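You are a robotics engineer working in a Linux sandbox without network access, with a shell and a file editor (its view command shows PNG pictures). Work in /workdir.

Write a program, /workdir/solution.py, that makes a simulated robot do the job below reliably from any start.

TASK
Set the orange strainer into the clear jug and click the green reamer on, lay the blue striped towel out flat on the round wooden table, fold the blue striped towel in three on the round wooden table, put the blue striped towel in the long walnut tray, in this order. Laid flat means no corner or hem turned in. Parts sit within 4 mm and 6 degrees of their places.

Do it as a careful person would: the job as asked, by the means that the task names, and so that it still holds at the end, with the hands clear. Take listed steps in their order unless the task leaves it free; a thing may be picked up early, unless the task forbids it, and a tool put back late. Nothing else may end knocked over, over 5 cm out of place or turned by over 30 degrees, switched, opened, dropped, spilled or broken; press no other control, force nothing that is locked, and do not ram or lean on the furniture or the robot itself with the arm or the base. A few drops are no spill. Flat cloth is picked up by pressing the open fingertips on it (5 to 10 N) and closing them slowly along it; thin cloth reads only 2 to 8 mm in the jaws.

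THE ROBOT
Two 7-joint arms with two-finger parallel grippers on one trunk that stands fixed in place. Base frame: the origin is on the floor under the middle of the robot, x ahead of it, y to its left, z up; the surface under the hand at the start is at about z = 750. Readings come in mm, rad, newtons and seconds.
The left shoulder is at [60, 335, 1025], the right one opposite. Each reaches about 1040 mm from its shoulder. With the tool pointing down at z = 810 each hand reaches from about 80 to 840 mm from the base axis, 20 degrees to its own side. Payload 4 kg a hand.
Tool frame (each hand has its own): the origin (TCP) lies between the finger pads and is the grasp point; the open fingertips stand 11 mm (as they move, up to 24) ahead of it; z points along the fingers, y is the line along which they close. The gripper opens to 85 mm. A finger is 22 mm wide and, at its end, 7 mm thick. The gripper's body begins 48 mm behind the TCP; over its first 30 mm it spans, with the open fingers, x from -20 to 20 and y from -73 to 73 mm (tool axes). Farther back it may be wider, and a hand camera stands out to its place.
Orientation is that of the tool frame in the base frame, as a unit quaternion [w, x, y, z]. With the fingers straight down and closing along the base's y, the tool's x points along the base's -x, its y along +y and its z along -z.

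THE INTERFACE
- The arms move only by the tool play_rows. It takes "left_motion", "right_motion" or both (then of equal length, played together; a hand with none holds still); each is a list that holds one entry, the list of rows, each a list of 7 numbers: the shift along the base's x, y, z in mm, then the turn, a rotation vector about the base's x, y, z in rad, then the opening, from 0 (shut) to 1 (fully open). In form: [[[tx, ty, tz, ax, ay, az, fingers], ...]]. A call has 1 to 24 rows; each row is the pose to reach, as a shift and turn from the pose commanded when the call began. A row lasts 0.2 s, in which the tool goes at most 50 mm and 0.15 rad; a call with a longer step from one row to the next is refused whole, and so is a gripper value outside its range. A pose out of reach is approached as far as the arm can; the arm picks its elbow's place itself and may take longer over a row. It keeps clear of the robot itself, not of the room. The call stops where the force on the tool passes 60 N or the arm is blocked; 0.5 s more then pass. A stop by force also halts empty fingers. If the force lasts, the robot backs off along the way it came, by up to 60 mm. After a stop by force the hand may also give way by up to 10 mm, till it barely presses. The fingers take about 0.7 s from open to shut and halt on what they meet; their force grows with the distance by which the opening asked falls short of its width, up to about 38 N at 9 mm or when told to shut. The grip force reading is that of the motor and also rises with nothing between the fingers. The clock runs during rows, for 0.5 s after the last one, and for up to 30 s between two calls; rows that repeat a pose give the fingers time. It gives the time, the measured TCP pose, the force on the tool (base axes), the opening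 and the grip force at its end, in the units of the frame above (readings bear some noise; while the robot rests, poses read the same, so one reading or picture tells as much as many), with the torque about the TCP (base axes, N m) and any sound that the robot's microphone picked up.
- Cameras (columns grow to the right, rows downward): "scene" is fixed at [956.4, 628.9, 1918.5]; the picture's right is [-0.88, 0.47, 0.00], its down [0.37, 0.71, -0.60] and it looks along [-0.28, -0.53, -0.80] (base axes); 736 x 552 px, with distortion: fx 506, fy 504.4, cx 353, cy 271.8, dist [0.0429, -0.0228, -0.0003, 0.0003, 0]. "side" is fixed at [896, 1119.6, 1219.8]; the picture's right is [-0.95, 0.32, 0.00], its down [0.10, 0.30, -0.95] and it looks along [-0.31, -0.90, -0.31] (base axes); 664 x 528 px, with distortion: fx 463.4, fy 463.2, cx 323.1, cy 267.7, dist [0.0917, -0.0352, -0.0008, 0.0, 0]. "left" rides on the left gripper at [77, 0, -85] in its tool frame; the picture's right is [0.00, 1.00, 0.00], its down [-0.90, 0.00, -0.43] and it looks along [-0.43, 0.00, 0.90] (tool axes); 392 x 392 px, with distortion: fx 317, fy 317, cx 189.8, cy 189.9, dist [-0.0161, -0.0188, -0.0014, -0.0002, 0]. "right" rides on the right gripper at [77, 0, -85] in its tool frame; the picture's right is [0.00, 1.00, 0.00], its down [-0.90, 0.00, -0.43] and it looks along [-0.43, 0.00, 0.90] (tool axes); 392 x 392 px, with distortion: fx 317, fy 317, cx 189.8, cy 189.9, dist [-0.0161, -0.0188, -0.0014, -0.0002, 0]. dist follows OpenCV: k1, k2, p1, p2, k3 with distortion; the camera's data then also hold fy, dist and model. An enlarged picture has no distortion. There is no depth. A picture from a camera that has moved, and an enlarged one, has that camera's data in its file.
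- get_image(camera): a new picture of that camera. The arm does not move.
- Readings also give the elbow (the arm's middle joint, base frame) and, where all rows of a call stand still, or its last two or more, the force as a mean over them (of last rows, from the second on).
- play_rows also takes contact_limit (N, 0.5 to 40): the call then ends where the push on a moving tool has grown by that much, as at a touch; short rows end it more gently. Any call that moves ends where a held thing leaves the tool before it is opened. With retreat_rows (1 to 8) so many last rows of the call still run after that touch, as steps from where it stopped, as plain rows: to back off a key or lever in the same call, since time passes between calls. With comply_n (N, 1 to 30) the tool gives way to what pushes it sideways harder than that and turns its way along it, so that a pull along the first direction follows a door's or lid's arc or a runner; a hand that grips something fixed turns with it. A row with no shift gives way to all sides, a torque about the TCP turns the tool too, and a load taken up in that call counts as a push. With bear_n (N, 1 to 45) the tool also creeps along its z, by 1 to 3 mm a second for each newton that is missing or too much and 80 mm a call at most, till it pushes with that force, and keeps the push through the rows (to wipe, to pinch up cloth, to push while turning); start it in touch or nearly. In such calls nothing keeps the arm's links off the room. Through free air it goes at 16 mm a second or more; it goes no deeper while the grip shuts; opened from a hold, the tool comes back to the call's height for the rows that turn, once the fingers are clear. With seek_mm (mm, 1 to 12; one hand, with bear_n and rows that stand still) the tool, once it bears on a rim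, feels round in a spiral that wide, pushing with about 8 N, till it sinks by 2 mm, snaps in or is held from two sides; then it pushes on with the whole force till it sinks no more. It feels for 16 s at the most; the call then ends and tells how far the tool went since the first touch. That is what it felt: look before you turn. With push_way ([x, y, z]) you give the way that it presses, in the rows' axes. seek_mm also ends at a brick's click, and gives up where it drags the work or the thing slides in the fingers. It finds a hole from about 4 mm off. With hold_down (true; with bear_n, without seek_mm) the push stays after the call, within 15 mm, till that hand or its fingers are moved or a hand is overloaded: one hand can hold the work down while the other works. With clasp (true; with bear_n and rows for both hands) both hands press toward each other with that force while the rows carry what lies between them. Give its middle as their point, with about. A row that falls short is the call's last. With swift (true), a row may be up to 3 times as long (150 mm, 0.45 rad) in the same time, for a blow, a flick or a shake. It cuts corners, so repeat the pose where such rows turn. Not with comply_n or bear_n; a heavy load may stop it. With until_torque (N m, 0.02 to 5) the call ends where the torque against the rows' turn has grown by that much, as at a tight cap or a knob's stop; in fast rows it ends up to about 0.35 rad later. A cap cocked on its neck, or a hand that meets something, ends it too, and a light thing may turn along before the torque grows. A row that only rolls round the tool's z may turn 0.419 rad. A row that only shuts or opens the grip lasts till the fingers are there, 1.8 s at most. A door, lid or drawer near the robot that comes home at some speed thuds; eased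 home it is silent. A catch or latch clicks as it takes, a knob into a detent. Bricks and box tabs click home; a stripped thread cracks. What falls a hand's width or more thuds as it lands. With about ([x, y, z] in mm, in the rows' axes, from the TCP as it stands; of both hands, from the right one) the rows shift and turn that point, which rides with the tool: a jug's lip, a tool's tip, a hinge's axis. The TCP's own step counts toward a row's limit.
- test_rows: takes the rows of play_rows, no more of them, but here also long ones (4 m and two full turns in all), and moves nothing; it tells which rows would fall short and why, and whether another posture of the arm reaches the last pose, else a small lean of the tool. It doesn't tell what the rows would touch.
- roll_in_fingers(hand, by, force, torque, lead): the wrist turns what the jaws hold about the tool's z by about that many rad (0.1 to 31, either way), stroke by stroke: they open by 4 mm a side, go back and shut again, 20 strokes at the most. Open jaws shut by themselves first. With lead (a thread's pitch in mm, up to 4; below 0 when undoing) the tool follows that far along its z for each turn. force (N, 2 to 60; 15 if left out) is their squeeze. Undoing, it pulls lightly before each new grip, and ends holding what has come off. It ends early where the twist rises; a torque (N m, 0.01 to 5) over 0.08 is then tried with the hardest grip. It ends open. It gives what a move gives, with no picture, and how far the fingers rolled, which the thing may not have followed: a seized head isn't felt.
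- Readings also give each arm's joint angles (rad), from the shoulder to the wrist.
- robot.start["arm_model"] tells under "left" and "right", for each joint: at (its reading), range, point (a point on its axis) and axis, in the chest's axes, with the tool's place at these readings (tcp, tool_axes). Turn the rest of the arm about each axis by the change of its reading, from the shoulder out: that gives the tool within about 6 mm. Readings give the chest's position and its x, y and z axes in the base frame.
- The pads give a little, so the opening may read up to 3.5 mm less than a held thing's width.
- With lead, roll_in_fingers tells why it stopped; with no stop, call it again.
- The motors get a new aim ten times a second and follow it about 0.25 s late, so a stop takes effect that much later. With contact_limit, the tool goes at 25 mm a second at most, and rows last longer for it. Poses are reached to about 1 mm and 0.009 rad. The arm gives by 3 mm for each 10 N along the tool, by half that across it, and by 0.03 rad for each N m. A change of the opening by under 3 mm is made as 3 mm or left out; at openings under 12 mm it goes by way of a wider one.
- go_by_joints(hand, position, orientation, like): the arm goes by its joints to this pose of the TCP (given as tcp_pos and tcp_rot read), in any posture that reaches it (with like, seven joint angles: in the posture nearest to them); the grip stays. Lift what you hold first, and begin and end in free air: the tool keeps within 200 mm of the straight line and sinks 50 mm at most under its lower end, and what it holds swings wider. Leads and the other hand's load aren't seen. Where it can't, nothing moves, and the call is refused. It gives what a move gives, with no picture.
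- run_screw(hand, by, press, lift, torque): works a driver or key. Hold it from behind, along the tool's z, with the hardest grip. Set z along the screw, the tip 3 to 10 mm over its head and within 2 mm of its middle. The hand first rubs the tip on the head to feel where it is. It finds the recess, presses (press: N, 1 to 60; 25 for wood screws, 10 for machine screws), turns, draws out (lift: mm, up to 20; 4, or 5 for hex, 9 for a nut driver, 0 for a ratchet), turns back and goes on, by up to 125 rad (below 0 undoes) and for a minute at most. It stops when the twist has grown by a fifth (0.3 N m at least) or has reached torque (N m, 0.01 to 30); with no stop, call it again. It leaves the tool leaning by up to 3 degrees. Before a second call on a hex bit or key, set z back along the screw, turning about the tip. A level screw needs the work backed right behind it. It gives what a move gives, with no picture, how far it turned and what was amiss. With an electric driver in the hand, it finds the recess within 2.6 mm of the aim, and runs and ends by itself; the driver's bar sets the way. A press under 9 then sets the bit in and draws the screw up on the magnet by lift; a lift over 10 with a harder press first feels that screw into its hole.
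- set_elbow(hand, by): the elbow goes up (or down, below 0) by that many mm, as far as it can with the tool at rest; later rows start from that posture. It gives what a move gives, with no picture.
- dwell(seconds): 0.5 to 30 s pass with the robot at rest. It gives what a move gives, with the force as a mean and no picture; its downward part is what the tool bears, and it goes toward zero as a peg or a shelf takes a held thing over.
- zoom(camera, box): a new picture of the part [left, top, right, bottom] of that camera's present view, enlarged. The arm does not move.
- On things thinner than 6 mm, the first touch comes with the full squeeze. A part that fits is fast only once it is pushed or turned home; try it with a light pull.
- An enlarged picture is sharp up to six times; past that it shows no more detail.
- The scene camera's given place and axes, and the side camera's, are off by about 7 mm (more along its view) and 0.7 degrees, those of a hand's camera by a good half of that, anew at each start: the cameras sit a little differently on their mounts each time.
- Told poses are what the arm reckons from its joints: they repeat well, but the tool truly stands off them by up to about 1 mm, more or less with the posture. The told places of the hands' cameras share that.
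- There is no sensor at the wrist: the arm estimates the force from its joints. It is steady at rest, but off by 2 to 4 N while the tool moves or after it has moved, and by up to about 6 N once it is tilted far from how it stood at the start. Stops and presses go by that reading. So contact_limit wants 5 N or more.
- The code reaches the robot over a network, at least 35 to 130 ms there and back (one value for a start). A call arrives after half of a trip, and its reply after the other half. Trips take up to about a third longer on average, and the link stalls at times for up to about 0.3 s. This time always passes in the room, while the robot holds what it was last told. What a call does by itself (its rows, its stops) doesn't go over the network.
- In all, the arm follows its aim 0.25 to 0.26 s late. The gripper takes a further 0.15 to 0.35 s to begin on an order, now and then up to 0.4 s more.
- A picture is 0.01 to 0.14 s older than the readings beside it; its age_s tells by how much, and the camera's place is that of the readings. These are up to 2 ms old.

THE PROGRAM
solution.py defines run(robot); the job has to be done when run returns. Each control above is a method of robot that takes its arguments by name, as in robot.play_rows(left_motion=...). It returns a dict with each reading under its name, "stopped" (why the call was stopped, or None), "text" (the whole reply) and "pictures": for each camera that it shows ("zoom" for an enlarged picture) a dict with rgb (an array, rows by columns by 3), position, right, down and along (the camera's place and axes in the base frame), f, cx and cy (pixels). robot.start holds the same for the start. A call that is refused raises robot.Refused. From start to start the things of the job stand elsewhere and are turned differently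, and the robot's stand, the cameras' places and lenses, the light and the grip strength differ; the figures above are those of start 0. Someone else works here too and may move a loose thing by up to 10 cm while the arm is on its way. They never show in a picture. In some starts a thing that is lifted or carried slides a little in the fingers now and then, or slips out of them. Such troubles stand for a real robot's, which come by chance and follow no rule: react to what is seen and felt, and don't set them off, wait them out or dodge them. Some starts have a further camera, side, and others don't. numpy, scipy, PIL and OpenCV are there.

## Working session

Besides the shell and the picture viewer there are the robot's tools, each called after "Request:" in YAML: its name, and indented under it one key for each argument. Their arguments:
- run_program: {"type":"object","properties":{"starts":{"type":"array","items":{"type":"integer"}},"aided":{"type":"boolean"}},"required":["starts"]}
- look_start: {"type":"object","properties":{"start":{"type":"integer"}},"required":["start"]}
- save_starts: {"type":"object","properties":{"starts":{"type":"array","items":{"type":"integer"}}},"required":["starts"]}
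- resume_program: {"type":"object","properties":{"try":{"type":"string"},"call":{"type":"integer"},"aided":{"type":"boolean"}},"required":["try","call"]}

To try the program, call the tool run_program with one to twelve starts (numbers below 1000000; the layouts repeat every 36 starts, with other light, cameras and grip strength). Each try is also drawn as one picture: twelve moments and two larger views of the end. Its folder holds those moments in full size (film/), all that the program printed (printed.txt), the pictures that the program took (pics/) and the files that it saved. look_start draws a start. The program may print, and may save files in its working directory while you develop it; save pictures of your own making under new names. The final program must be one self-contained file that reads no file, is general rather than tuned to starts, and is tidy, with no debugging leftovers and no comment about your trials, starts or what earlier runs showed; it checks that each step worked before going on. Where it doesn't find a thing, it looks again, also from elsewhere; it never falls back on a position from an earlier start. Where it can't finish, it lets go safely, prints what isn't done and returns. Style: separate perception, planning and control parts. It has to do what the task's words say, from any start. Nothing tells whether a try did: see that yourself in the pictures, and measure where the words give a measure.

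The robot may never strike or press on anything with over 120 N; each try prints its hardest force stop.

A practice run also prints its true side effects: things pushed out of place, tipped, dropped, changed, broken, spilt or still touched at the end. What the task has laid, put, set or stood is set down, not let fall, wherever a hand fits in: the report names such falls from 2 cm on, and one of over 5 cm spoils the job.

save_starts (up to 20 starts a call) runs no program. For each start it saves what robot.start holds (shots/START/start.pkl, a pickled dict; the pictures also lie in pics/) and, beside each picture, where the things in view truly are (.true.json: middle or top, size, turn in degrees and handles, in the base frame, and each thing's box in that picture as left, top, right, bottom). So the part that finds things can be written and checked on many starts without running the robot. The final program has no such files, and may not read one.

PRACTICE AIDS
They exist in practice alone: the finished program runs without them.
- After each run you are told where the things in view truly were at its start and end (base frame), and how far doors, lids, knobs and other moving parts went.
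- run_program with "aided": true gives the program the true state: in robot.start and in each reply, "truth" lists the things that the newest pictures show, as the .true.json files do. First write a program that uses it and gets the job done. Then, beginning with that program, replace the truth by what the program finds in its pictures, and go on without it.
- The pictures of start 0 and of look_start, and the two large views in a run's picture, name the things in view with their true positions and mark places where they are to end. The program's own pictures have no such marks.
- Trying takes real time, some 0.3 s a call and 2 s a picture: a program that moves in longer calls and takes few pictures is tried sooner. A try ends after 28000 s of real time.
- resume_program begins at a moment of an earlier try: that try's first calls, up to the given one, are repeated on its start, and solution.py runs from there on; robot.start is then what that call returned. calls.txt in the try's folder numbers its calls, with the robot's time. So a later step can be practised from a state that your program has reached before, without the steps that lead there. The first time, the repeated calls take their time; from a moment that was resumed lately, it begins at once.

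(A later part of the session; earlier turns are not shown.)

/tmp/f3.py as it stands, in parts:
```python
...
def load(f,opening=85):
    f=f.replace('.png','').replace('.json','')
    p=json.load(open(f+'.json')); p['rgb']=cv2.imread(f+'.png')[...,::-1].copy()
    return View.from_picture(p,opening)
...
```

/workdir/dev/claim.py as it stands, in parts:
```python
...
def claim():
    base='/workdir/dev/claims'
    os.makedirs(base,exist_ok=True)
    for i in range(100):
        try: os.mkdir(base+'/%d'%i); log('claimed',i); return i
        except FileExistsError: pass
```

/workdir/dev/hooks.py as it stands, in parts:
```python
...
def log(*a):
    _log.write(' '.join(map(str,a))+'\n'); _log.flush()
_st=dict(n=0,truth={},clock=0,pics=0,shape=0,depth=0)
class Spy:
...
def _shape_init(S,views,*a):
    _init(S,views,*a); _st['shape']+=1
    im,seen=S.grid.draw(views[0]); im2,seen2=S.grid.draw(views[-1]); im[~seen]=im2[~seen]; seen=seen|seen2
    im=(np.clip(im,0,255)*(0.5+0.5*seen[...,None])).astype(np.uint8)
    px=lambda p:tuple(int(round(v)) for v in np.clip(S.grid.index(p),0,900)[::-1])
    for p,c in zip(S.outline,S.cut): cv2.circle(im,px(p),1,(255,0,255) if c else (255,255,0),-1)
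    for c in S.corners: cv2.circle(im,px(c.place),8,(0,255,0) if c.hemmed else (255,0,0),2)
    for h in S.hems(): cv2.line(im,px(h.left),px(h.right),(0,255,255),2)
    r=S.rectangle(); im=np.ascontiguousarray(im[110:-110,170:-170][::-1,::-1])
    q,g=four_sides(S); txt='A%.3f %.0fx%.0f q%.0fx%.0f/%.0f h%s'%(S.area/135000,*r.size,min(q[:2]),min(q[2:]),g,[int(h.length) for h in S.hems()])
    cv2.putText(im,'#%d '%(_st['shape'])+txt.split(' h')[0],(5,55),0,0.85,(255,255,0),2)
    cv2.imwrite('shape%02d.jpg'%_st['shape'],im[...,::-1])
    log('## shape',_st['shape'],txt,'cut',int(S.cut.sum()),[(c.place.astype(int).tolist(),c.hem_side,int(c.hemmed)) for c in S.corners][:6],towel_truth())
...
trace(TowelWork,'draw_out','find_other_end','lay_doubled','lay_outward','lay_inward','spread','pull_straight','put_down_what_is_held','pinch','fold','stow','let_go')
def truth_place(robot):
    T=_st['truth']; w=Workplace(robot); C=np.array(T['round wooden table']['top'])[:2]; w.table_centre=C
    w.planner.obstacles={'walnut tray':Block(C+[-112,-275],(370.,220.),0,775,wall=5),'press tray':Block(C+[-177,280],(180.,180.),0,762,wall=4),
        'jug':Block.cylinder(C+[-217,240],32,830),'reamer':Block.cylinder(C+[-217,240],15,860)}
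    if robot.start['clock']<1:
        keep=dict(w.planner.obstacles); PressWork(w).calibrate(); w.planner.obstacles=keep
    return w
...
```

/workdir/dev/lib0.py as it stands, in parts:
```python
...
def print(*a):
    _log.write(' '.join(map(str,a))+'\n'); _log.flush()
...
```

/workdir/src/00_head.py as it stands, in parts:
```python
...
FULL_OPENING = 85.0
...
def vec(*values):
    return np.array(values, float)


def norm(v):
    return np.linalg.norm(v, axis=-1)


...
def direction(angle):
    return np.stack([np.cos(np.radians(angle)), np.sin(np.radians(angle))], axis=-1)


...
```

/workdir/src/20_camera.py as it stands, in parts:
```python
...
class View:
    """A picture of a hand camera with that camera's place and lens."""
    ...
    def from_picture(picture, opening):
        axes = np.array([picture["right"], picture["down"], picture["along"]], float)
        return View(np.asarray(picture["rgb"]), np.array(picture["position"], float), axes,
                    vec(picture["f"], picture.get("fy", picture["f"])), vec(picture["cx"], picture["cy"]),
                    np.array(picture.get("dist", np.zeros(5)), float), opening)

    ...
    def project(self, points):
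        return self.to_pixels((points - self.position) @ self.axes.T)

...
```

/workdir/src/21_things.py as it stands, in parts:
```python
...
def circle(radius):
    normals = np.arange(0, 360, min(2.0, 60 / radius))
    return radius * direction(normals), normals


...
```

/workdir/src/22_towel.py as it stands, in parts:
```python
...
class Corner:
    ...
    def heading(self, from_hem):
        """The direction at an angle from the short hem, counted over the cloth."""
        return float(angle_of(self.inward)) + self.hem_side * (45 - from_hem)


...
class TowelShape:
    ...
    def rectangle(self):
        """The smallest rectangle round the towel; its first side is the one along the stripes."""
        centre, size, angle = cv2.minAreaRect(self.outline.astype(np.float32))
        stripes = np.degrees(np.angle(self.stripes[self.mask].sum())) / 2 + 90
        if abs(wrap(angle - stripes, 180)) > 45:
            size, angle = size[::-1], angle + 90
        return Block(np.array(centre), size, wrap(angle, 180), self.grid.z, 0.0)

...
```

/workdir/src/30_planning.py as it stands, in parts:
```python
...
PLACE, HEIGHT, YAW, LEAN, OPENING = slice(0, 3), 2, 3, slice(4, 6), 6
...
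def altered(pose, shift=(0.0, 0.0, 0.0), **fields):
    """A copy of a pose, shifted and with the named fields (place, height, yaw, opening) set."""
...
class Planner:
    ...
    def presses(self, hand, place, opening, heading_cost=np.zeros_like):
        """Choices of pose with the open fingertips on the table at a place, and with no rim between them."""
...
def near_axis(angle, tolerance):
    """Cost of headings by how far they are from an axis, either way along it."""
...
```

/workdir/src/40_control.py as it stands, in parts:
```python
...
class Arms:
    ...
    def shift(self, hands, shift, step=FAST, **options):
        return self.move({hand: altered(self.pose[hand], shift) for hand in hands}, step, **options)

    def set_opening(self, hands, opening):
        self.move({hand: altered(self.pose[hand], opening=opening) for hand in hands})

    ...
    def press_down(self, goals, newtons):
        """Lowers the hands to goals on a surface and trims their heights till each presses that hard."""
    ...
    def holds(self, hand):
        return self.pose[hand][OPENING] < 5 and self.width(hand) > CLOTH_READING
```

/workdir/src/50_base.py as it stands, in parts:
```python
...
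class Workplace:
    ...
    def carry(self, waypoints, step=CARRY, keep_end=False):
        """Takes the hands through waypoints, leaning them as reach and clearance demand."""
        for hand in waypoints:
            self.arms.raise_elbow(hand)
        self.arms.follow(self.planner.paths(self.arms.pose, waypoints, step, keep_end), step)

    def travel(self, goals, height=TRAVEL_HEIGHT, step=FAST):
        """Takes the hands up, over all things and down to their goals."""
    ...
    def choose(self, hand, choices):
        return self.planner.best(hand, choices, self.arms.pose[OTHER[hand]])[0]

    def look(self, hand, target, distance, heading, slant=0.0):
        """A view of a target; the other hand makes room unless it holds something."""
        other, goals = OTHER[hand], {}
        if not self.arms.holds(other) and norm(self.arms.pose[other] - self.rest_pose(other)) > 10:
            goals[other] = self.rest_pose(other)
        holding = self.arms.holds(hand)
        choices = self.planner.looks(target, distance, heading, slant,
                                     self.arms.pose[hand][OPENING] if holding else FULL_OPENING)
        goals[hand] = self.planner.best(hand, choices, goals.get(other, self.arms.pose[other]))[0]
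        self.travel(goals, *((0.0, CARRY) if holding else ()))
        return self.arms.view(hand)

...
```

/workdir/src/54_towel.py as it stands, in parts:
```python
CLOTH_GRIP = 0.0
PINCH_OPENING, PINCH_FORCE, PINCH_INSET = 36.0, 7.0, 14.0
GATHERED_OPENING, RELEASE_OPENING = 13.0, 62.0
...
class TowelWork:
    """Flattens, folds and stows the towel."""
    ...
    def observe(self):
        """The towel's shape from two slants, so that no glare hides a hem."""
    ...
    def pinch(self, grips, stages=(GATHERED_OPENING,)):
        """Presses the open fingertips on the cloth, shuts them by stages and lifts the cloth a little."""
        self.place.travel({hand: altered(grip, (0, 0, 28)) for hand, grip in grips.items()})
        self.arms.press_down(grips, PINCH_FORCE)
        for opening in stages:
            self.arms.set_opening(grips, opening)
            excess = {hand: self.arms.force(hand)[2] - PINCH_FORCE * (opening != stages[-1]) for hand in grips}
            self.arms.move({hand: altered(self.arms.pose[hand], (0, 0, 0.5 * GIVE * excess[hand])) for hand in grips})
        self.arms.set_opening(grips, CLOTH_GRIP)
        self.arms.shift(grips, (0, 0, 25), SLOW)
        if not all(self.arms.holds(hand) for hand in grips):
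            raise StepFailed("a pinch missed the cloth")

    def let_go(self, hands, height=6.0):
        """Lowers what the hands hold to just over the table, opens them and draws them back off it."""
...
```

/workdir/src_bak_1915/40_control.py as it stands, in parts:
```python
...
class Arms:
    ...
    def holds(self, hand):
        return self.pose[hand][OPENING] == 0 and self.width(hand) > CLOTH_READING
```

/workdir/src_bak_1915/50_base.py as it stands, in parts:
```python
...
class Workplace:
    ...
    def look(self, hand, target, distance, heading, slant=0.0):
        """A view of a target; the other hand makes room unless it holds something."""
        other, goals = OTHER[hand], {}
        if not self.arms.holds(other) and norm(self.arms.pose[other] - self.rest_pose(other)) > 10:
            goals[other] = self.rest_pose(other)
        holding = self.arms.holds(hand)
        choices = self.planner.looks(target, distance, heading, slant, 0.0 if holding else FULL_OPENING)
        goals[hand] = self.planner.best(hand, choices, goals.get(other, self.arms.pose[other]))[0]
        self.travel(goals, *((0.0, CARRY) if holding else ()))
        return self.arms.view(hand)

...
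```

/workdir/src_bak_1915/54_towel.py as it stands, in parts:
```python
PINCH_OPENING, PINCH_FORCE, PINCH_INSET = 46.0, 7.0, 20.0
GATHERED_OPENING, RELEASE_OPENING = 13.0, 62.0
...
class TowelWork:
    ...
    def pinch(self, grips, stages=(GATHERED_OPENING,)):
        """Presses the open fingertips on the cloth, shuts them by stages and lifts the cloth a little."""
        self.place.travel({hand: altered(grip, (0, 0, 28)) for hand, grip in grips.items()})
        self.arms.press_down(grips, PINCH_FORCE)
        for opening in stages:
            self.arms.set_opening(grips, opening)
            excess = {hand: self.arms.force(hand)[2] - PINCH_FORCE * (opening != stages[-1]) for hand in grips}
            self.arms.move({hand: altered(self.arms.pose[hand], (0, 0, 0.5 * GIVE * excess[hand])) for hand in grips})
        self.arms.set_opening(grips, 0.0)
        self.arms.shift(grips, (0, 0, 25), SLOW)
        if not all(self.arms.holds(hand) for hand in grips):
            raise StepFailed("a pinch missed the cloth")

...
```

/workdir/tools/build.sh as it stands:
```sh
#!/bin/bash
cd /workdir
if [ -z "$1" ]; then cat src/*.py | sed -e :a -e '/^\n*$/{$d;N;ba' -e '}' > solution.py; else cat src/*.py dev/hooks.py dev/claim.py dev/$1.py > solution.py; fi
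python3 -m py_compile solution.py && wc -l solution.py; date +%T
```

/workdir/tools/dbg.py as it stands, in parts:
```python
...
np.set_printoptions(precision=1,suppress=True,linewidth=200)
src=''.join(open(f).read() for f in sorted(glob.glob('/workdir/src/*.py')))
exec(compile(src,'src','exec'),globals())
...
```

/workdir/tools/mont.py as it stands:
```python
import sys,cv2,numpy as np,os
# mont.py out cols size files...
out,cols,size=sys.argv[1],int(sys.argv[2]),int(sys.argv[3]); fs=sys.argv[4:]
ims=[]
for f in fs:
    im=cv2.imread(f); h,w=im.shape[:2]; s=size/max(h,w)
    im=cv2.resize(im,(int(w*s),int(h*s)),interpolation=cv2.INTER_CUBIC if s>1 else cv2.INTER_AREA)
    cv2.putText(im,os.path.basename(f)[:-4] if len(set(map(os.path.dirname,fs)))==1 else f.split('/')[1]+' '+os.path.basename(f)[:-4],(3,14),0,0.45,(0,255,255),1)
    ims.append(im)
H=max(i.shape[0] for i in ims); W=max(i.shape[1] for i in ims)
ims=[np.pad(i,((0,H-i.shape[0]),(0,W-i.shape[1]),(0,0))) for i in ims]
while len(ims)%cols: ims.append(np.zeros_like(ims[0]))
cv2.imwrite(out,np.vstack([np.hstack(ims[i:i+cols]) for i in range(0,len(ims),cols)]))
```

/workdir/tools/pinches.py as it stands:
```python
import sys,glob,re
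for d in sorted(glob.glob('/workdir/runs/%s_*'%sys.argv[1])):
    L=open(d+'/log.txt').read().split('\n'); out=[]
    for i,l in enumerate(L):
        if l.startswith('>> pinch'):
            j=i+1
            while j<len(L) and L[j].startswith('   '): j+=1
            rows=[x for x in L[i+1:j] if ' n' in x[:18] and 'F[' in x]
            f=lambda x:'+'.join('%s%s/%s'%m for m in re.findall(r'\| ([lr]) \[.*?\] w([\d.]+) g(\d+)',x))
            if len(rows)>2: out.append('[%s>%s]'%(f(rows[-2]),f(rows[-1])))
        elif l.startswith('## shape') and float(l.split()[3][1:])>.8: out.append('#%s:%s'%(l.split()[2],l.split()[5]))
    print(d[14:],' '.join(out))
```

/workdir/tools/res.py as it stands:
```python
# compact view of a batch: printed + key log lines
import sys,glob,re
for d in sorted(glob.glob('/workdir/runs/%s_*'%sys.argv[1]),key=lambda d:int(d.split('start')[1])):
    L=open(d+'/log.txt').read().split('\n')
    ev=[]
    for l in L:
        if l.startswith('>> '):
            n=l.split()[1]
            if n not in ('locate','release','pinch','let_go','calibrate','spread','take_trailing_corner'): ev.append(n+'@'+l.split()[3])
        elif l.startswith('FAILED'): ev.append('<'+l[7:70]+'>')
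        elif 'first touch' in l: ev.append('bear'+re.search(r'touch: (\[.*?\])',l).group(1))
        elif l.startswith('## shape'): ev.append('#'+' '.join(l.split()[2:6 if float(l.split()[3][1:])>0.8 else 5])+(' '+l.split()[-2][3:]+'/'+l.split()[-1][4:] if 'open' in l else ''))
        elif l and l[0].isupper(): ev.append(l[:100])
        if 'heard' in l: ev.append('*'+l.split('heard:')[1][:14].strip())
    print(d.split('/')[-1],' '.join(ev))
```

Request:
run_program:
  starts: [0,1,2,3,4,5,6,8,9,10,11,13]
  aided: true

```text
start 0: the program ran to its end; ended at 171 s after 65 calls; force stops 0; side effects: glass cloth is still touched; picture: runs/049_start0/film.png
truly, at the start (base frame, mm): press jug middle [566.0, -41.0, 784.0], turned -90.0 degrees; press strainer middle [651.0, -41.0, 767.0], turned -90.0 degrees; reamer middle [606.0, 44.0, 776.0], turned -90.0 degrees; blue striped towel middle [536.0, -268.0, 770.0], its own corners [[426.0, -225.0, 756.0], [435.0, -333.0, 753.0], [564.0, -295.0, 780.0], [633.0, -205.0, 751.0]], 24% lying open; round wooden table top [783.0, -281.0, 750.0], turned -90.0 degrees; long walnut tray inside top [671.0, -556.0, 755.0], turned -90.0 degrees; press tray middle [606.0, -1.0, 756.0], turned -90.0 degrees
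truly, at the end (base frame, mm): press jug middle [566.0, -41.0, 784.0], turned -90.0 degrees; press strainer middle [651.0, -41.0, 767.0], turned -90.0 degrees; reamer middle [606.0, 44.0, 776.0], turned -90.0 degrees; blue striped towel middle [444.0, -279.0, 756.0], its own corners [[598.0, -150.0, 753.0], [409.0, -41.0, 751.0], [549.0, -433.0, 757.0], [428.0, -509.0, 751.0]], 53% lying open; round wooden table top [783.0, -281.0, 750.0], turned -90.0 degrees; long walnut tray inside top [671.0, -556.0, 755.0], turned -90.0 degrees; press tray middle [606.0, -1.0, 756.0], turned -90.0 degrees; long walnut tray middle [671.0, -556.0, 762.0], turned -90.0 degrees

start 1: the program ran to its end; ended at 169 s after 65 calls; force stops 0; side effects: none; picture: runs/049_start1/film.png
truly, at the start (base frame, mm): press jug middle [516.0, 59.0, 784.0], turned -90.0 degrees; press strainer middle [601.0, 59.0, 767.0], turned -90.0 degrees; reamer middle [556.0, 144.0, 776.0], turned -90.0 degrees; blue striped towel middle [486.0, -168.0, 770.0], its own corners [[376.0, -125.0, 756.0], [385.0, -233.0, 753.0], [514.0, -195.0, 780.0], [583.0, -105.0, 751.0]], 24% lying open; round wooden table top [733.0, -181.0, 750.0], turned -90.0 degrees; long walnut tray inside top [621.0, -456.0, 755.0], turned -90.0 degrees; press tray middle [556.0, 99.0, 756.0], turned -90.0 degrees; long walnut tray middle [621.0, -456.0, 762.0], turned -90.0 degrees
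truly, at the end (base frame, mm): press jug middle [516.0, 59.0, 784.0], turned -90.0 degrees; press strainer middle [601.0, 59.0, 767.0], turned -90.0 degrees; reamer middle [556.0, 144.0, 776.0], turned -90.0 degrees; blue striped towel middle [564.0, -161.0, 751.0], its own corners [[774.0, -309.0, 761.0], [784.0, -26.0, 751.0], [352.0, -15.0, 751.0], [371.0, -271.0, 751.0]], 97% lying open; round wooden table top [733.0, -181.0, 750.0], turned -90.0 degrees; long walnut tray inside top [621.0, -456.0, 755.0], turned -90.0 degrees

start 2: the program ran to its end; ended at 151 s after 55 calls; force stops 0; side effects: glass cloth is still touched; picture: runs/049_start2/film.png
truly, at the start (base frame, mm): press jug middle [616.0, -41.0, 784.0], turned -90.0 degrees; press strainer middle [701.0, -41.0, 767.0], turned -90.0 degrees; reamer middle [656.0, 44.0, 776.0], turned -90.0 degrees; blue striped towel middle [586.0, -268.0, 770.0], its own corners [[476.0, -225.0, 756.0], [485.0, -333.0, 753.0], [614.0, -295.0, 780.0], [683.0, -205.0, 751.0]], 24% lying open; round wooden table top [833.0, -281.0, 750.0], turned -90.0 degrees; long walnut tray inside top [721.0, -556.0, 755.0], turned -90.0 degrees; press tray middle [656.0, -1.0, 756.0], turned -90.0 degrees
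truly, at the end (base frame, mm): press jug middle [616.0, -41.0, 784.0], turned -90.0 degrees; press strainer middle [701.0, -41.0, 767.0], turned -90.0 degrees; reamer middle [656.0, 44.0, 776.0], turned -90.0 degrees; blue striped towel middle [736.0, -313.0, 758.0], its own corners [[627.0, -214.0, 751.0], [526.0, -275.0, 757.0], [815.0, -310.0, 758.0], [927.0, -405.0, 759.0]], 51% lying open; round wooden table top [833.0, -281.0, 750.0], turned -90.0 degrees; long walnut tray inside top [721.0, -556.0, 755.0], turned -90.0 degrees; long walnut tray middle [721.0, -556.0, 762.0], turned -90.0 degrees; press tray middle [656.0, -1.0, 756.0], turned -90.0 degrees

start 3: the program ran to its end; ended at 195 s after 77 calls; force stops 0; side effects: none; picture: runs/049_start3/film.png
truly, at the start (base frame, mm): press jug middle [616.0, -91.0, 784.0], turned -90.0 degrees; press strainer middle [701.0, -91.0, 767.0], turned -90.0 degrees; reamer middle [656.0, -6.0, 776.0], turned -90.0 degrees; blue striped towel middle [586.0, -318.0, 770.0], its own corners [[476.0, -275.0, 756.0], [485.0, -383.0, 753.0], [614.0, -345.0, 780.0], [683.0, -255.0, 751.0]], 24% lying open; round wooden table top [833.0, -331.0, 750.0], turned -90.0 degrees; long walnut tray inside top [721.0, -606.0, 755.0], turned -90.0 degrees; press tray middle [656.0, -51.0, 756.0], turned -90.0 degrees
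truly, at the end (base frame, mm): press jug middle [616.0, -91.0, 784.0], turned -90.0 degrees; press strainer middle [701.0, -91.0, 767.0], turned -90.0 degrees; reamer middle [656.0, -6.0, 776.0], turned -90.0 degrees; blue striped towel middle [676.0, -320.0, 751.0], its own corners [[892.0, -466.0, 751.0], [891.0, -177.0, 751.0], [457.0, -179.0, 751.0], [454.0, -471.0, 751.0]], 98% lying open; round wooden table top [833.0, -331.0, 750.0], turned -90.0 degrees; long walnut tray inside top [721.0, -606.0, 755.0], turned -90.0 degrees; checked napkin middle [348.0, 586.0, 619.0], its own corners [[449.0, 650.0, 601.0], [445.0, 565.0, 601.0], [367.0, 448.0, 601.0], [273.0, 629.0, 605.0]], 29% lying open

start 4: the program ran to its end; ended at 159 s after 64 calls; force stops 0; side effects: none; picture: runs/049_start4/film.png
truly, at the start (base frame, mm): press jug middle [666.0, 9.0, 784.0], turned -90.0 degrees; press strainer middle [751.0, 9.0, 767.0], turned -90.0 degrees; reamer middle [706.0, 94.0, 776.0], turned -90.0 degrees; blue striped towel middle [636.0, -218.0, 770.0], its own corners [[526.0, -175.0, 756.0], [535.0, -283.0, 753.0], [664.0, -245.0, 780.0], [733.0, -155.0, 751.0]], 24% lying open; round wooden table top [883.0, -231.0, 750.0], turned -90.0 degrees; long walnut tray inside top [771.0, -506.0, 755.0], turned -90.0 degrees; press tray middle [706.0, 49.0, 756.0], turned -90.0 degrees
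truly, at the end (base frame, mm): press jug middle [666.0, 9.0, 784.0], turned -90.0 degrees; press strainer middle [751.0, 9.0, 767.0], turned -90.0 degrees; reamer middle [706.0, 94.0, 776.0], turned -90.0 degrees; blue striped towel middle [715.0, -211.0, 751.0], its own corners [[926.0, -362.0, 758.0], [939.0, -77.0, 752.0], [506.0, -60.0, 751.0], [484.0, -349.0, 751.0]], 97% lying open; round wooden table top [883.0, -231.0, 750.0], turned -90.0 degrees; long walnut tray inside top [771.0, -506.0, 755.0], turned -90.0 degrees

start 5: the program ran to its end; ended at 192 s after 76 calls; force stops 0; side effects: none; picture: runs/049_start5/film.png
truly, at the start (base frame, mm): press jug middle [616.0, -91.0, 784.0], turned -90.0 degrees; press strainer middle [701.0, -91.0, 767.0], turned -90.0 degrees; reamer middle [656.0, -6.0, 776.0], turned -90.0 degrees; blue striped towel middle [586.0, -318.0, 770.0], its own corners [[476.0, -275.0, 756.0], [485.0, -383.0, 753.0], [614.0, -345.0, 780.0], [683.0, -255.0, 751.0]], 24% lying open; round wooden table top [833.0, -331.0, 750.0], turned -90.0 degrees; long walnut tray inside top [721.0, -606.0, 755.0], turned -90.0 degrees
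truly, at the end (base frame, mm): press jug middle [616.0, -91.0, 784.0], turned -90.0 degrees; press strainer middle [701.0, -91.0, 767.0], turned -90.0 degrees; reamer middle [656.0, -6.0, 776.0], turned -90.0 degrees; blue striped towel middle [678.0, -319.0, 751.0], its own corners [[893.0, -466.0, 751.0], [899.0, -177.0, 751.0], [460.0, -179.0, 751.0], [486.0, -408.0, 751.0]], 97% lying open; round wooden table top [833.0, -331.0, 750.0], turned -90.0 degrees; long walnut tray inside top [721.0, -606.0, 755.0], turned -90.0 degrees; checked napkin middle [348.0, 586.0, 619.0], its own corners [[449.0, 650.0, 601.0], [445.0, 565.0, 601.0], [367.0, 448.0, 601.0], [273.0, 629.0, 605.0]], 29% lying open

start 6: the program ran to its end; ended at 62 s after 24 calls; force stops 0; side effects: glass cloth on the floor; picture: runs/049_start6/film.png
truly, at the start (base frame, mm): press jug middle [616.0, 59.0, 784.0], turned -90.0 degrees; press strainer middle [701.0, 59.0, 767.0], turned -90.0 degrees; reamer middle [656.0, 144.0, 776.0], turned -90.0 degrees; blue striped towel middle [586.0, -168.0, 770.0], its own corners [[476.0, -125.0, 756.0], [485.0, -233.0, 753.0], [614.0, -195.0, 780.0], [683.0, -105.0, 751.0]], 24% lying open; round wooden table top [833.0, -181.0, 750.0], turned -90.0 degrees; long walnut tray inside top [721.0, -456.0, 755.0], turned -90.0 degrees; press tray middle [656.0, 99.0, 756.0], turned -90.0 degrees
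truly, at the end (base frame, mm): press jug middle [616.0, 59.0, 784.0], turned -90.0 degrees; press strainer middle [701.0, 59.0, 767.0], turned -90.0 degrees; reamer middle [656.0, 144.0, 776.0], turned -90.0 degrees; blue striped towel middle [333.0, 6.0, 571.0], its own corners [[348.0, -88.0, 382.0], [293.0, 21.0, 356.0], [365.0, -46.0, 760.0], [336.0, 18.0, 772.0]], 10% lying open; round wooden table top [833.0, -181.0, 750.0], turned -90.0 degrees; long walnut tray inside top [721.0, -456.0, 755.0], turned -90.0 degrees

start 8: the program ran to its end; ended at 201 s after 75 calls; force stops 0; side effects: glass cloth is still touched; picture: runs/049_start8/film.png
truly, at the start (base frame, mm): press jug middle [616.0, -41.0, 784.0], turned -90.0 degrees; press strainer middle [701.0, -41.0, 767.0], turned -90.0 degrees; reamer middle [656.0, 44.0, 776.0], turned -90.0 degrees; blue striped towel middle [586.0, -268.0, 770.0], its own corners [[476.0, -225.0, 756.0], [485.0, -333.0, 753.0], [614.0, -295.0, 780.0], [683.0, -205.0, 751.0]], 24% lying open; round wooden table top [833.0, -281.0, 750.0], turned -90.0 degrees; long walnut tray inside top [721.0, -556.0, 755.0], turned -90.0 degrees; press tray middle [656.0, -1.0, 756.0], turned -90.0 degrees
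truly, at the end (base frame, mm): press jug middle [616.0, -41.0, 784.0], turned -90.0 degrees; press strainer middle [701.0, -41.0, 767.0], turned -90.0 degrees; reamer middle [656.0, 44.0, 776.0], turned -90.0 degrees; blue striped towel middle [416.0, -449.0, 954.0], its own corners [[417.0, -408.0, 1230.0], [399.0, -396.0, 959.0], [400.0, -380.0, 753.0], [450.0, -581.0, 842.0]], 8% lying open; round wooden table top [833.0, -281.0, 750.0], turned -90.0 degrees; long walnut tray inside top [721.0, -556.0, 755.0], turned -90.0 degrees

start 9: the program ran to its end; ended at 168 s after 63 calls; force stops 0; side effects: glass cloth is still touched; picture: runs/049_start9/film.png
truly, at the start (base frame, mm): press jug middle [616.0, -91.0, 784.0], turned -90.0 degrees; press strainer middle [701.0, -91.0, 767.0], turned -90.0 degrees; reamer middle [656.0, -6.0, 776.0], turned -90.0 degrees; blue striped towel middle [586.0, -318.0, 770.0], its own corners [[476.0, -275.0, 756.0], [485.0, -383.0, 753.0], [614.0, -345.0, 780.0], [683.0, -255.0, 751.0]], 24% lying open; round wooden table top [833.0, -331.0, 750.0], turned -90.0 degrees; long walnut tray inside top [721.0, -606.0, 755.0], turned -90.0 degrees; press tray middle [656.0, -51.0, 756.0], turned -90.0 degrees
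truly, at the end (base frame, mm): press jug middle [616.0, -91.0, 784.0], turned -90.0 degrees; press strainer middle [701.0, -91.0, 767.0], turned -90.0 degrees; reamer middle [656.0, -6.0, 776.0], turned -90.0 degrees; blue striped towel middle [482.0, -319.0, 756.0], its own corners [[631.0, -176.0, 755.0], [416.0, -69.0, 759.0], [592.0, -459.0, 752.0], [455.0, -567.0, 751.0]], 52% lying open; round wooden table top [833.0, -331.0, 750.0], turned -90.0 degrees; long walnut tray inside top [721.0, -606.0, 755.0], turned -90.0 degrees; press tray middle [656.0, -51.0, 756.0], turned -90.0 degrees; long walnut tray middle [721.0, -606.0, 762.0], turned -90.0 degrees

start 10: the program ran to its end; ended at 60 s after 24 calls; force stops 0; side effects: glass cloth is still touched; picture: runs/049_start10/film.png
truly, at the start (base frame, mm): press jug middle [616.0, -41.0, 784.0], turned -90.0 degrees; press strainer middle [701.0, -41.0, 767.0], turned -90.0 degrees; reamer middle [656.0, 44.0, 776.0], turned -90.0 degrees; blue striped towel middle [586.0, -268.0, 770.0], its own corners [[476.0, -225.0, 756.0], [485.0, -333.0, 753.0], [614.0, -295.0, 780.0], [683.0, -205.0, 751.0]], 24% lying open; round wooden table top [833.0, -281.0, 750.0], turned -90.0 degrees; long walnut tray inside top [721.0, -556.0, 755.0], turned -90.0 degrees
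truly, at the end (base frame, mm): press jug middle [616.0, -41.0, 784.0], turned -90.0 degrees; press strainer middle [701.0, -41.0, 767.0], turned -90.0 degrees; reamer middle [656.0, 44.0, 776.0], turned -90.0 degrees; blue striped towel middle [588.0, -264.0, 770.0], its own corners [[476.0, -225.0, 756.0], [485.0, -333.0, 753.0], [619.0, -291.0, 780.0], [685.0, -190.0, 753.0]], 26% lying open; round wooden table top [833.0, -281.0, 750.0], turned -90.0 degrees; long walnut tray inside top [721.0, -556.0, 755.0], turned -90.0 degrees; press tray middle [656.0, -1.0, 756.0], turned -90.0 degrees; long walnut tray middle [721.0, -556.0, 762.0], turned -90.0 degrees

start 11: the program ran to its end; ended at 59 s after 24 calls; force stops 0; side effects: glass cloth is still touched; picture: runs/049_start11/film.png
truly, at the start (base frame, mm): press jug middle [616.0, -41.0, 784.0], turned -90.0 degrees; press strainer middle [701.0, -41.0, 767.0], turned -90.0 degrees; reamer middle [656.0, 44.0, 776.0], turned -90.0 degrees; blue striped towel middle [586.0, -268.0, 770.0], its own corners [[476.0, -225.0, 756.0], [485.0, -333.0, 753.0], [614.0, -295.0, 780.0], [683.0, -205.0, 751.0]], 24% lying open; round wooden table top [833.0, -281.0, 750.0], turned -90.0 degrees; long walnut tray inside top [721.0, -556.0, 755.0], turned -90.0 degrees; press tray middle [656.0, -1.0, 756.0], turned -90.0 degrees
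truly, at the end (base frame, mm): press jug middle [616.0, -41.0, 784.0], turned -90.0 degrees; press strainer middle [701.0, -41.0, 767.0], turned -90.0 degrees; reamer middle [656.0, 44.0, 776.0], turned -90.0 degrees; blue striped towel middle [588.0, -264.0, 770.0], its own corners [[476.0, -225.0, 756.0], [485.0, -333.0, 753.0], [620.0, -292.0, 779.0], [678.0, -200.0, 754.0]], 26% lying open; round wooden table top [833.0, -281.0, 750.0], turned -90.0 degrees; long walnut tray inside top [721.0, -556.0, 755.0], turned -90.0 degrees; press tray middle [656.0, -1.0, 756.0], turned -90.0 degrees; long walnut tray middle [721.0, -556.0, 762.0], turned -90.0 degrees

start 13: the program ran to its end; ended at 165 s after 65 calls; force stops 0; side effects: none; picture: runs/049_start13/film.png
truly, at the start (base frame, mm): press jug middle [666.0, 9.0, 784.0], turned -90.0 degrees; press strainer middle [751.0, 9.0, 767.0], turned -90.0 degrees; reamer middle [706.0, 94.0, 776.0], turned -90.0 degrees; blue striped towel middle [636.0, -218.0, 770.0], its own corners [[526.0, -175.0, 756.0], [535.0, -283.0, 753.0], [664.0, -245.0, 780.0], [733.0, -155.0, 751.0]], 24% lying open; round wooden table top [883.0, -231.0, 750.0], turned -90.0 degrees; long walnut tray inside top [771.0, -506.0, 755.0], turned -90.0 degrees
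truly, at the end (base frame, mm): press jug middle [666.0, 9.0, 784.0], turned -90.0 degrees; press strainer middle [751.0, 9.0, 767.0], turned -90.0 degrees; reamer middle [706.0, 94.0, 776.0], turned -90.0 degrees; blue striped towel middle [716.0, -206.0, 751.0], its own corners [[923.0, -357.0, 762.0], [944.0, -76.0, 751.0], [506.0, -55.0, 754.0], [484.0, -340.0, 751.0]], 97% lying open; round wooden table top [883.0, -231.0, 750.0], turned -90.0 degrees; long walnut tray inside top [771.0, -506.0, 755.0], turned -90.0 degrees
```

```bash
cd /workdir; python3 tools/res.py 049 | sed 's/ #[0-9]* A0\.[0-3][0-9]* [0-9x]* [0-9]*\/[0-9.]*//g' | cut -c1-260 | sort -k3,4; python3 tools/pinches.py 049;  python3 tools/mont.py /tmp/a.png 6 330 $(for d in 1 3 4 5 13 0; do ls runs/049_start$d/shape*.jpg | tail -1; done) runs/049_start{1,3,4,5,13,0}/shape02.jpg runs/049_start{2,8,9}/shape02.jpg  $(for d in 2 8 9; do ls runs/049_start$d/shape*.jpg | tail -1; done)
```

```text
049_start1 Variant 0 0 draw_out@24 lay_doubled@38 find_other_end@44 lay_outward@54 #4 A0.944 453x294 q437x288/29 763/0.97
049_start13 Variant 0 0 draw_out@23 lay_doubled@37 find_other_end@43 lay_outward@53 #4 A0.959 457x295 q434x292/11 762/0.97
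049_start4 Variant 0 0 draw_out@23 lay_doubled@36 find_other_end@42 lay_outward@52 #4 A0.967 455x296 q442x293/7 761/0.97
049_start5 Variant 0 0 draw_out@24 draw_out@33 lay_doubled@48 find_other_end@54 lay_outward@64 #5 A0.940 445x298 q434x287/34 766/0.97
049_start0 Variant 1.5 0 draw_out@23 draw_out@31 draw_out@40 lay_doubled@55 find_other_end@61 <the other end of the short hem was not found>
049_start2 Variant 1.5 0 draw_out@23 draw_out@31 draw_out@40 <a pinch missed the cloth>
049_start3 Variant 1.5 1 draw_out@24 draw_out@33 lay_doubled@49 find_other_end@55 lay_outward@65 #5 A0.948 448x296 q435x288/11 762/0.98
049_start6 Variant 1.5 1 draw_out@22 <what was held has slipped>
049_start10 Variant 3 0 <what was held has slipped>
049_start9 Variant 3 0 draw_out@22 draw_out@30 draw_out@39 lay_doubled@53 find_other_end@59 <the other end of the short hem was not found>
049_start11 Variant 3 1 <what was held has slipped>
049_start8 Variant 3 1 draw_out@23 draw_out@32 draw_out@42 lay_doubled@57 find_other_end@63 lay_outward@73 <what was held has slipped>
049_start0 [r3.2/38>r3.2/38] [l3.2/5>l2.4/38]
049_start1 [r6.8/14>r2.3/38] [l2.3/38>l2.3/38] [r2.3/5>r2.3/4] #4:q437x288/29
049_start10 [r6.0/15>r4.0/1]
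049_start11 [r6.3/18>r3.1/0]
049_start13 [r4.3/30>r4.1/30] [l2.7/4>l2.7/4] [r1.6/30>r1.6/30] #4:q434x292/11
049_start2 [r4.8/23>r4.8/22] [l0.0/3>l0.0/0]
049_start3 [r12.0/21>r12.0/21] [l2.4/22>l2.4/22] [r2.4/22>r2.4/22] #5:q435x288/11
049_start4 [r7.2/15>r2.3/42] [l2.3/42>l2.3/42] [r1.7/41>r1.7/42] #4:q442x293/7
049_start5 [r6.0/31>r2.3/18] [l2.0/41>l2.0/40] [r2.9/7>r2.9/6] #5:q434x287/34
049_start6 [r1.2/28>r1.2/28]
049_start8 [r6.7/20>r2.7/2] [l3.1/2>l3.1/2] [r2.3/29>r3.1/3]
049_start9 [r2.3/31>r2.9/12] [l2.9/8>l2.3/7]
```

View /tmp/a.png

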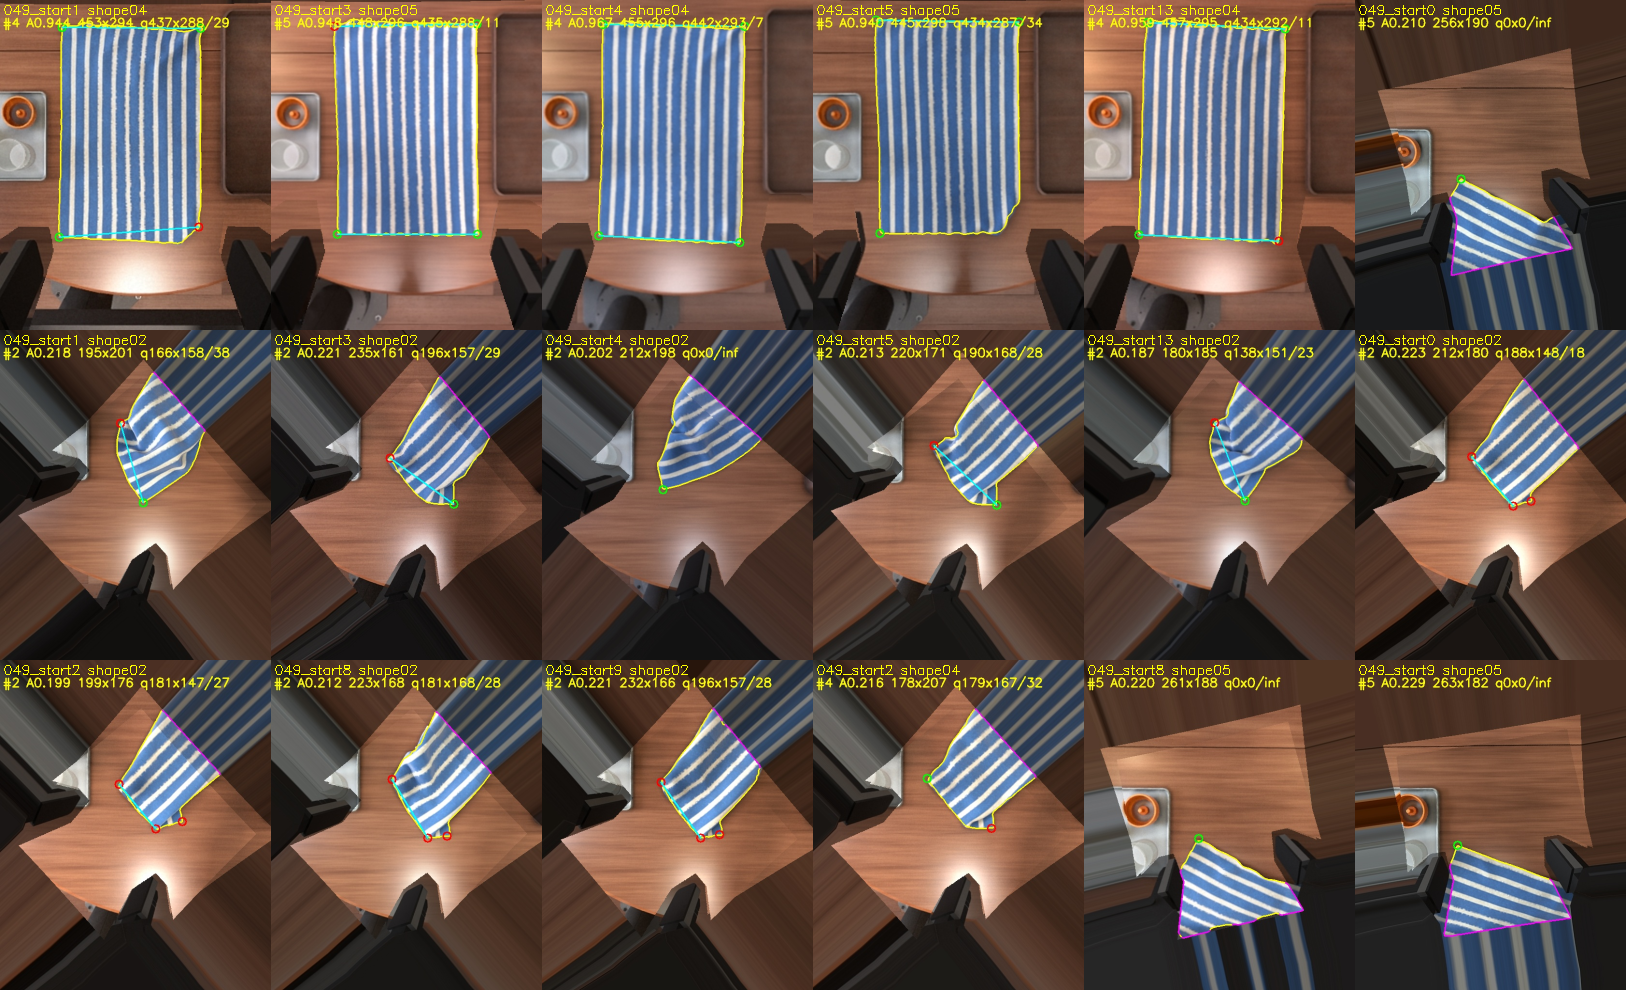

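```bash
cd /workdir && cat > /tmp/h.py <<'E'
import json,cv2,numpy as np,glob,sys
exec(''.join(open('/workdir/src/'+f).read() for f in ('00_head.py','20_camera.py')))
from PIL import Image
out=[]
for run,ks in (('049_start4',None),):
    fs=sorted(glob.glob('/workdir/runs/%s/pics/0*_right.png'%run))
    print(fs)
    for f in fs[6:8]:
        j=json.load(open(f[:-3]+'json')); j['rgb']=np.array(Image.open(f).convert('RGB')); v=View.from_picture(j,85)
        T=np.array([[526.0, -175.0, 756.0], [535.0, -283.0, 753.0], [664.0, -245.0, 780.0], [733.0, -155.0, 751.0]])
        c=v.project(vec(636,-218,770)); x0,y0=int(c[0]-95),int(c[1]-95)
        im=cv2.resize(j['rgb'][y0:y0+190,x0:x0+190],None,fx=4,fy=4,interpolation=cv2.INTER_CUBIC)
        for n,p in zip('ABCD',v.project(T)):
            q=(int((p[0]-x0+.5)*4),int((p[1]-y0+.5)*4)); cv2.circle(im,q,5,(255,0,0),-1); cv2.putText(im,n,(q[0]+6,q[1]),0,0.9,(255,0,0),2)
        out.append(im)
Image.fromarray(np.hstack(out)).save('/tmp/a.png')
E
python3 /tmp/h.py
```

```text
['/workdir/runs/049_start4/pics/000_right.png', '/workdir/runs/049_start4/pics/005_right.png', '/workdir/runs/049_start4/pics/007_right.png', '/workdir/runs/049_start4/pics/011_right.png', '/workdir/runs/049_start4/pics/014_right.png', '/workdir/runs/049_start4/pics/016_right.png', '/workdir/runs/049_start4/pics/019_right.png', '/workdir/runs/049_start4/pics/021_right.png', '/workdir/runs/049_start4/pics/060_right.png', '/workdir/runs/049_start4/pics/062_right.png', '/workdir/runs/049_start4/pics/083_right.png', '/workdir/runs/049_start4/pics/085_right.png']
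```

View /tmp/a.png

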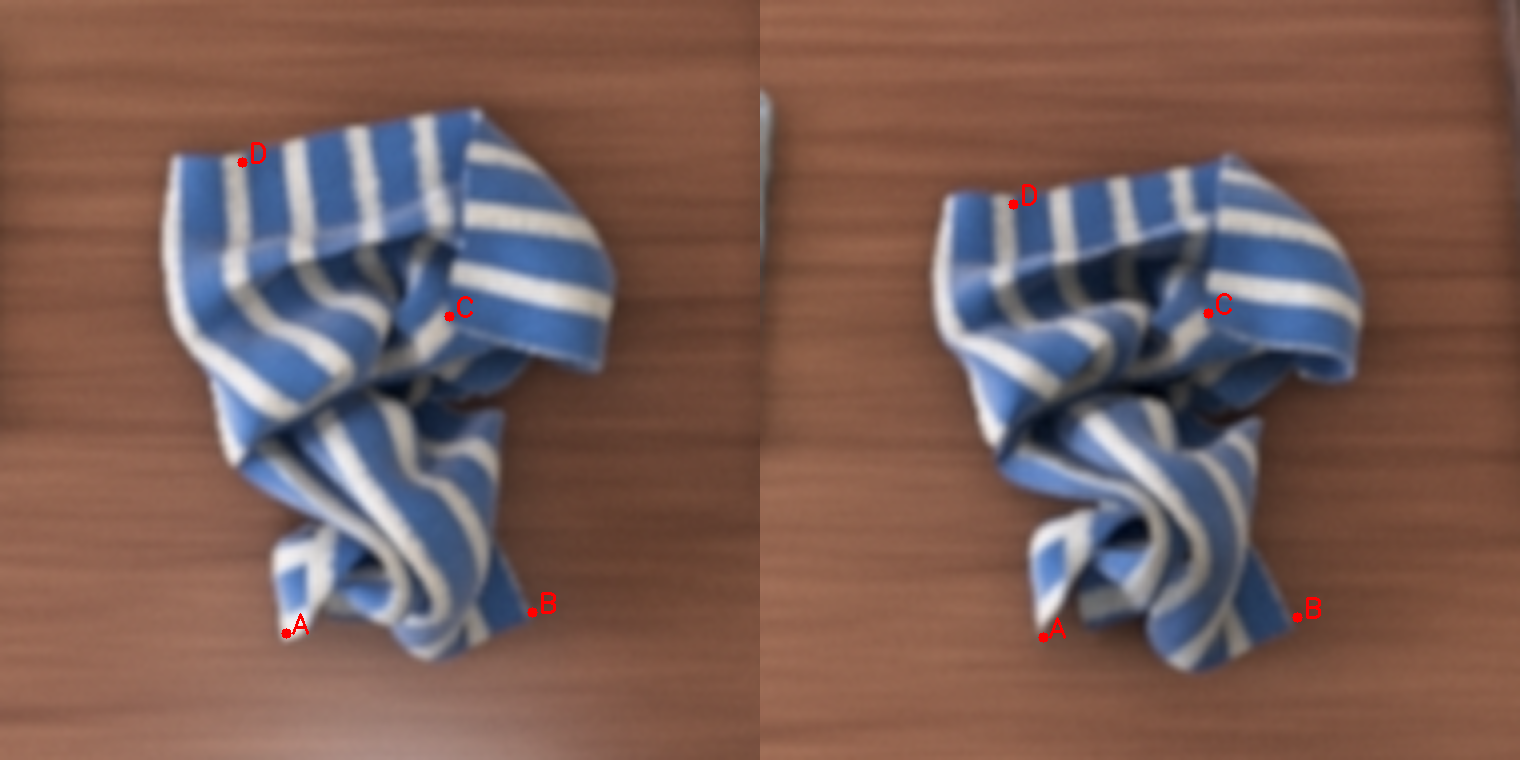

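```bash
cd /workdir && python3 - <<'E'
p='src/54_towel.py'; s=open(p).read()
s=s.replace("self.arms.set_opening(grips, CLOTH_GRIP)\n","self.arms.set_opening(grips, 0.0)\n")
s=s.replace("CLOTH_GRIP = 0.0\nPINCH_OPENING, PINCH_FORCE, PINCH_INSET = 36.0, 7.0, 14.0","PINCH_OPENING, PINCH_FORCE, PINCH_INSET = 46.0, 7.0, 20.0")
open(p,'w').write(s)
p='src/50_base.py'; s=open(p).read()
s=s.replace("slant,\n                                     self.arms.pose[hand][OPENING] if holding else FULL_OPENING)","slant, 0.0 if holding else FULL_OPENING)")
open(p,'w').write(s)
p='src/40_control.py'; s=open(p).read()
s=s.replace("return self.pose[hand][OPENING] < 5 and","return self.pose[hand][OPENING] == 0 and")
open(p,'w').write(s)
p='dev/hooks.py'; s=open(p).read()
s=s.replace("def truth_place(robot):","def truth_place(robot,cal=True):").replace("if robot.start['clock']<1:","if robot.start['clock']<1 and cal:")
s=s.replace("    cv2.putText(im,'#%d '","""    cv2.putText(im,'#%d '""")
s=s.replace("    r=S.rectangle(); im=","""    for p in (_st['truth'].get('blue striped towel') or {}).get('own_corners',[]): cv2.circle(im,px(np.array(p)),4,(255,0,255),-1)
    r=S.rectangle(); im=""")
open(p,'w').write(s)
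E
cat > dev/t3.py <<'E'
def run(robot):
    robot=Spy(robot); w=truth_place(robot,False); v=claim(); tw=TowelWork(w); s=tw.observe(); A=w.arms
    c=max(s.corners,key=lambda c:norm(c.place-s.centre)+60*c.hemmed)
    along,inw=direction(c.heading(0)),direction(c.heading(90))
    out,al,pin=[(80,80,0),(30,90,0),(130,70,0),(130,80,1),(0,80,0),(170,90,0),(60,110,1),(200,60,1)][v%8]; log('Variant',out,al,pin)
    spot=c.place+70*along+(14 if pin else 20)*inw; stroke=al*along-out*inw
    if pin:
        tw.pinch({'right':w.choose('right',w.planner.presses('right',spot,36,near_axis(c.heading(90),15)))})
        p=A.pose['right']; w.carry({'right':[altered(p,(*(0.4*stroke),60)),altered(p,(*stroke,0))]},20); tw.let_go(['right'])
    else:
        g=w.choose('right',w.planner.presses('right',spot+stroke,20,near_axis(c.heading(0),30))); g=altered(g,-stroke)
        w.travel({'right':altered(g,(0,0,40))}); A.press_down({'right':g},5); A.shift(['right'],stroke,10); A.shift(['right'],(0,0,40),20)
    tw.observe()
E
rm -rf dev/claims; tools/build.sh t3
```

```text
1863 solution.py
20:12:21
```

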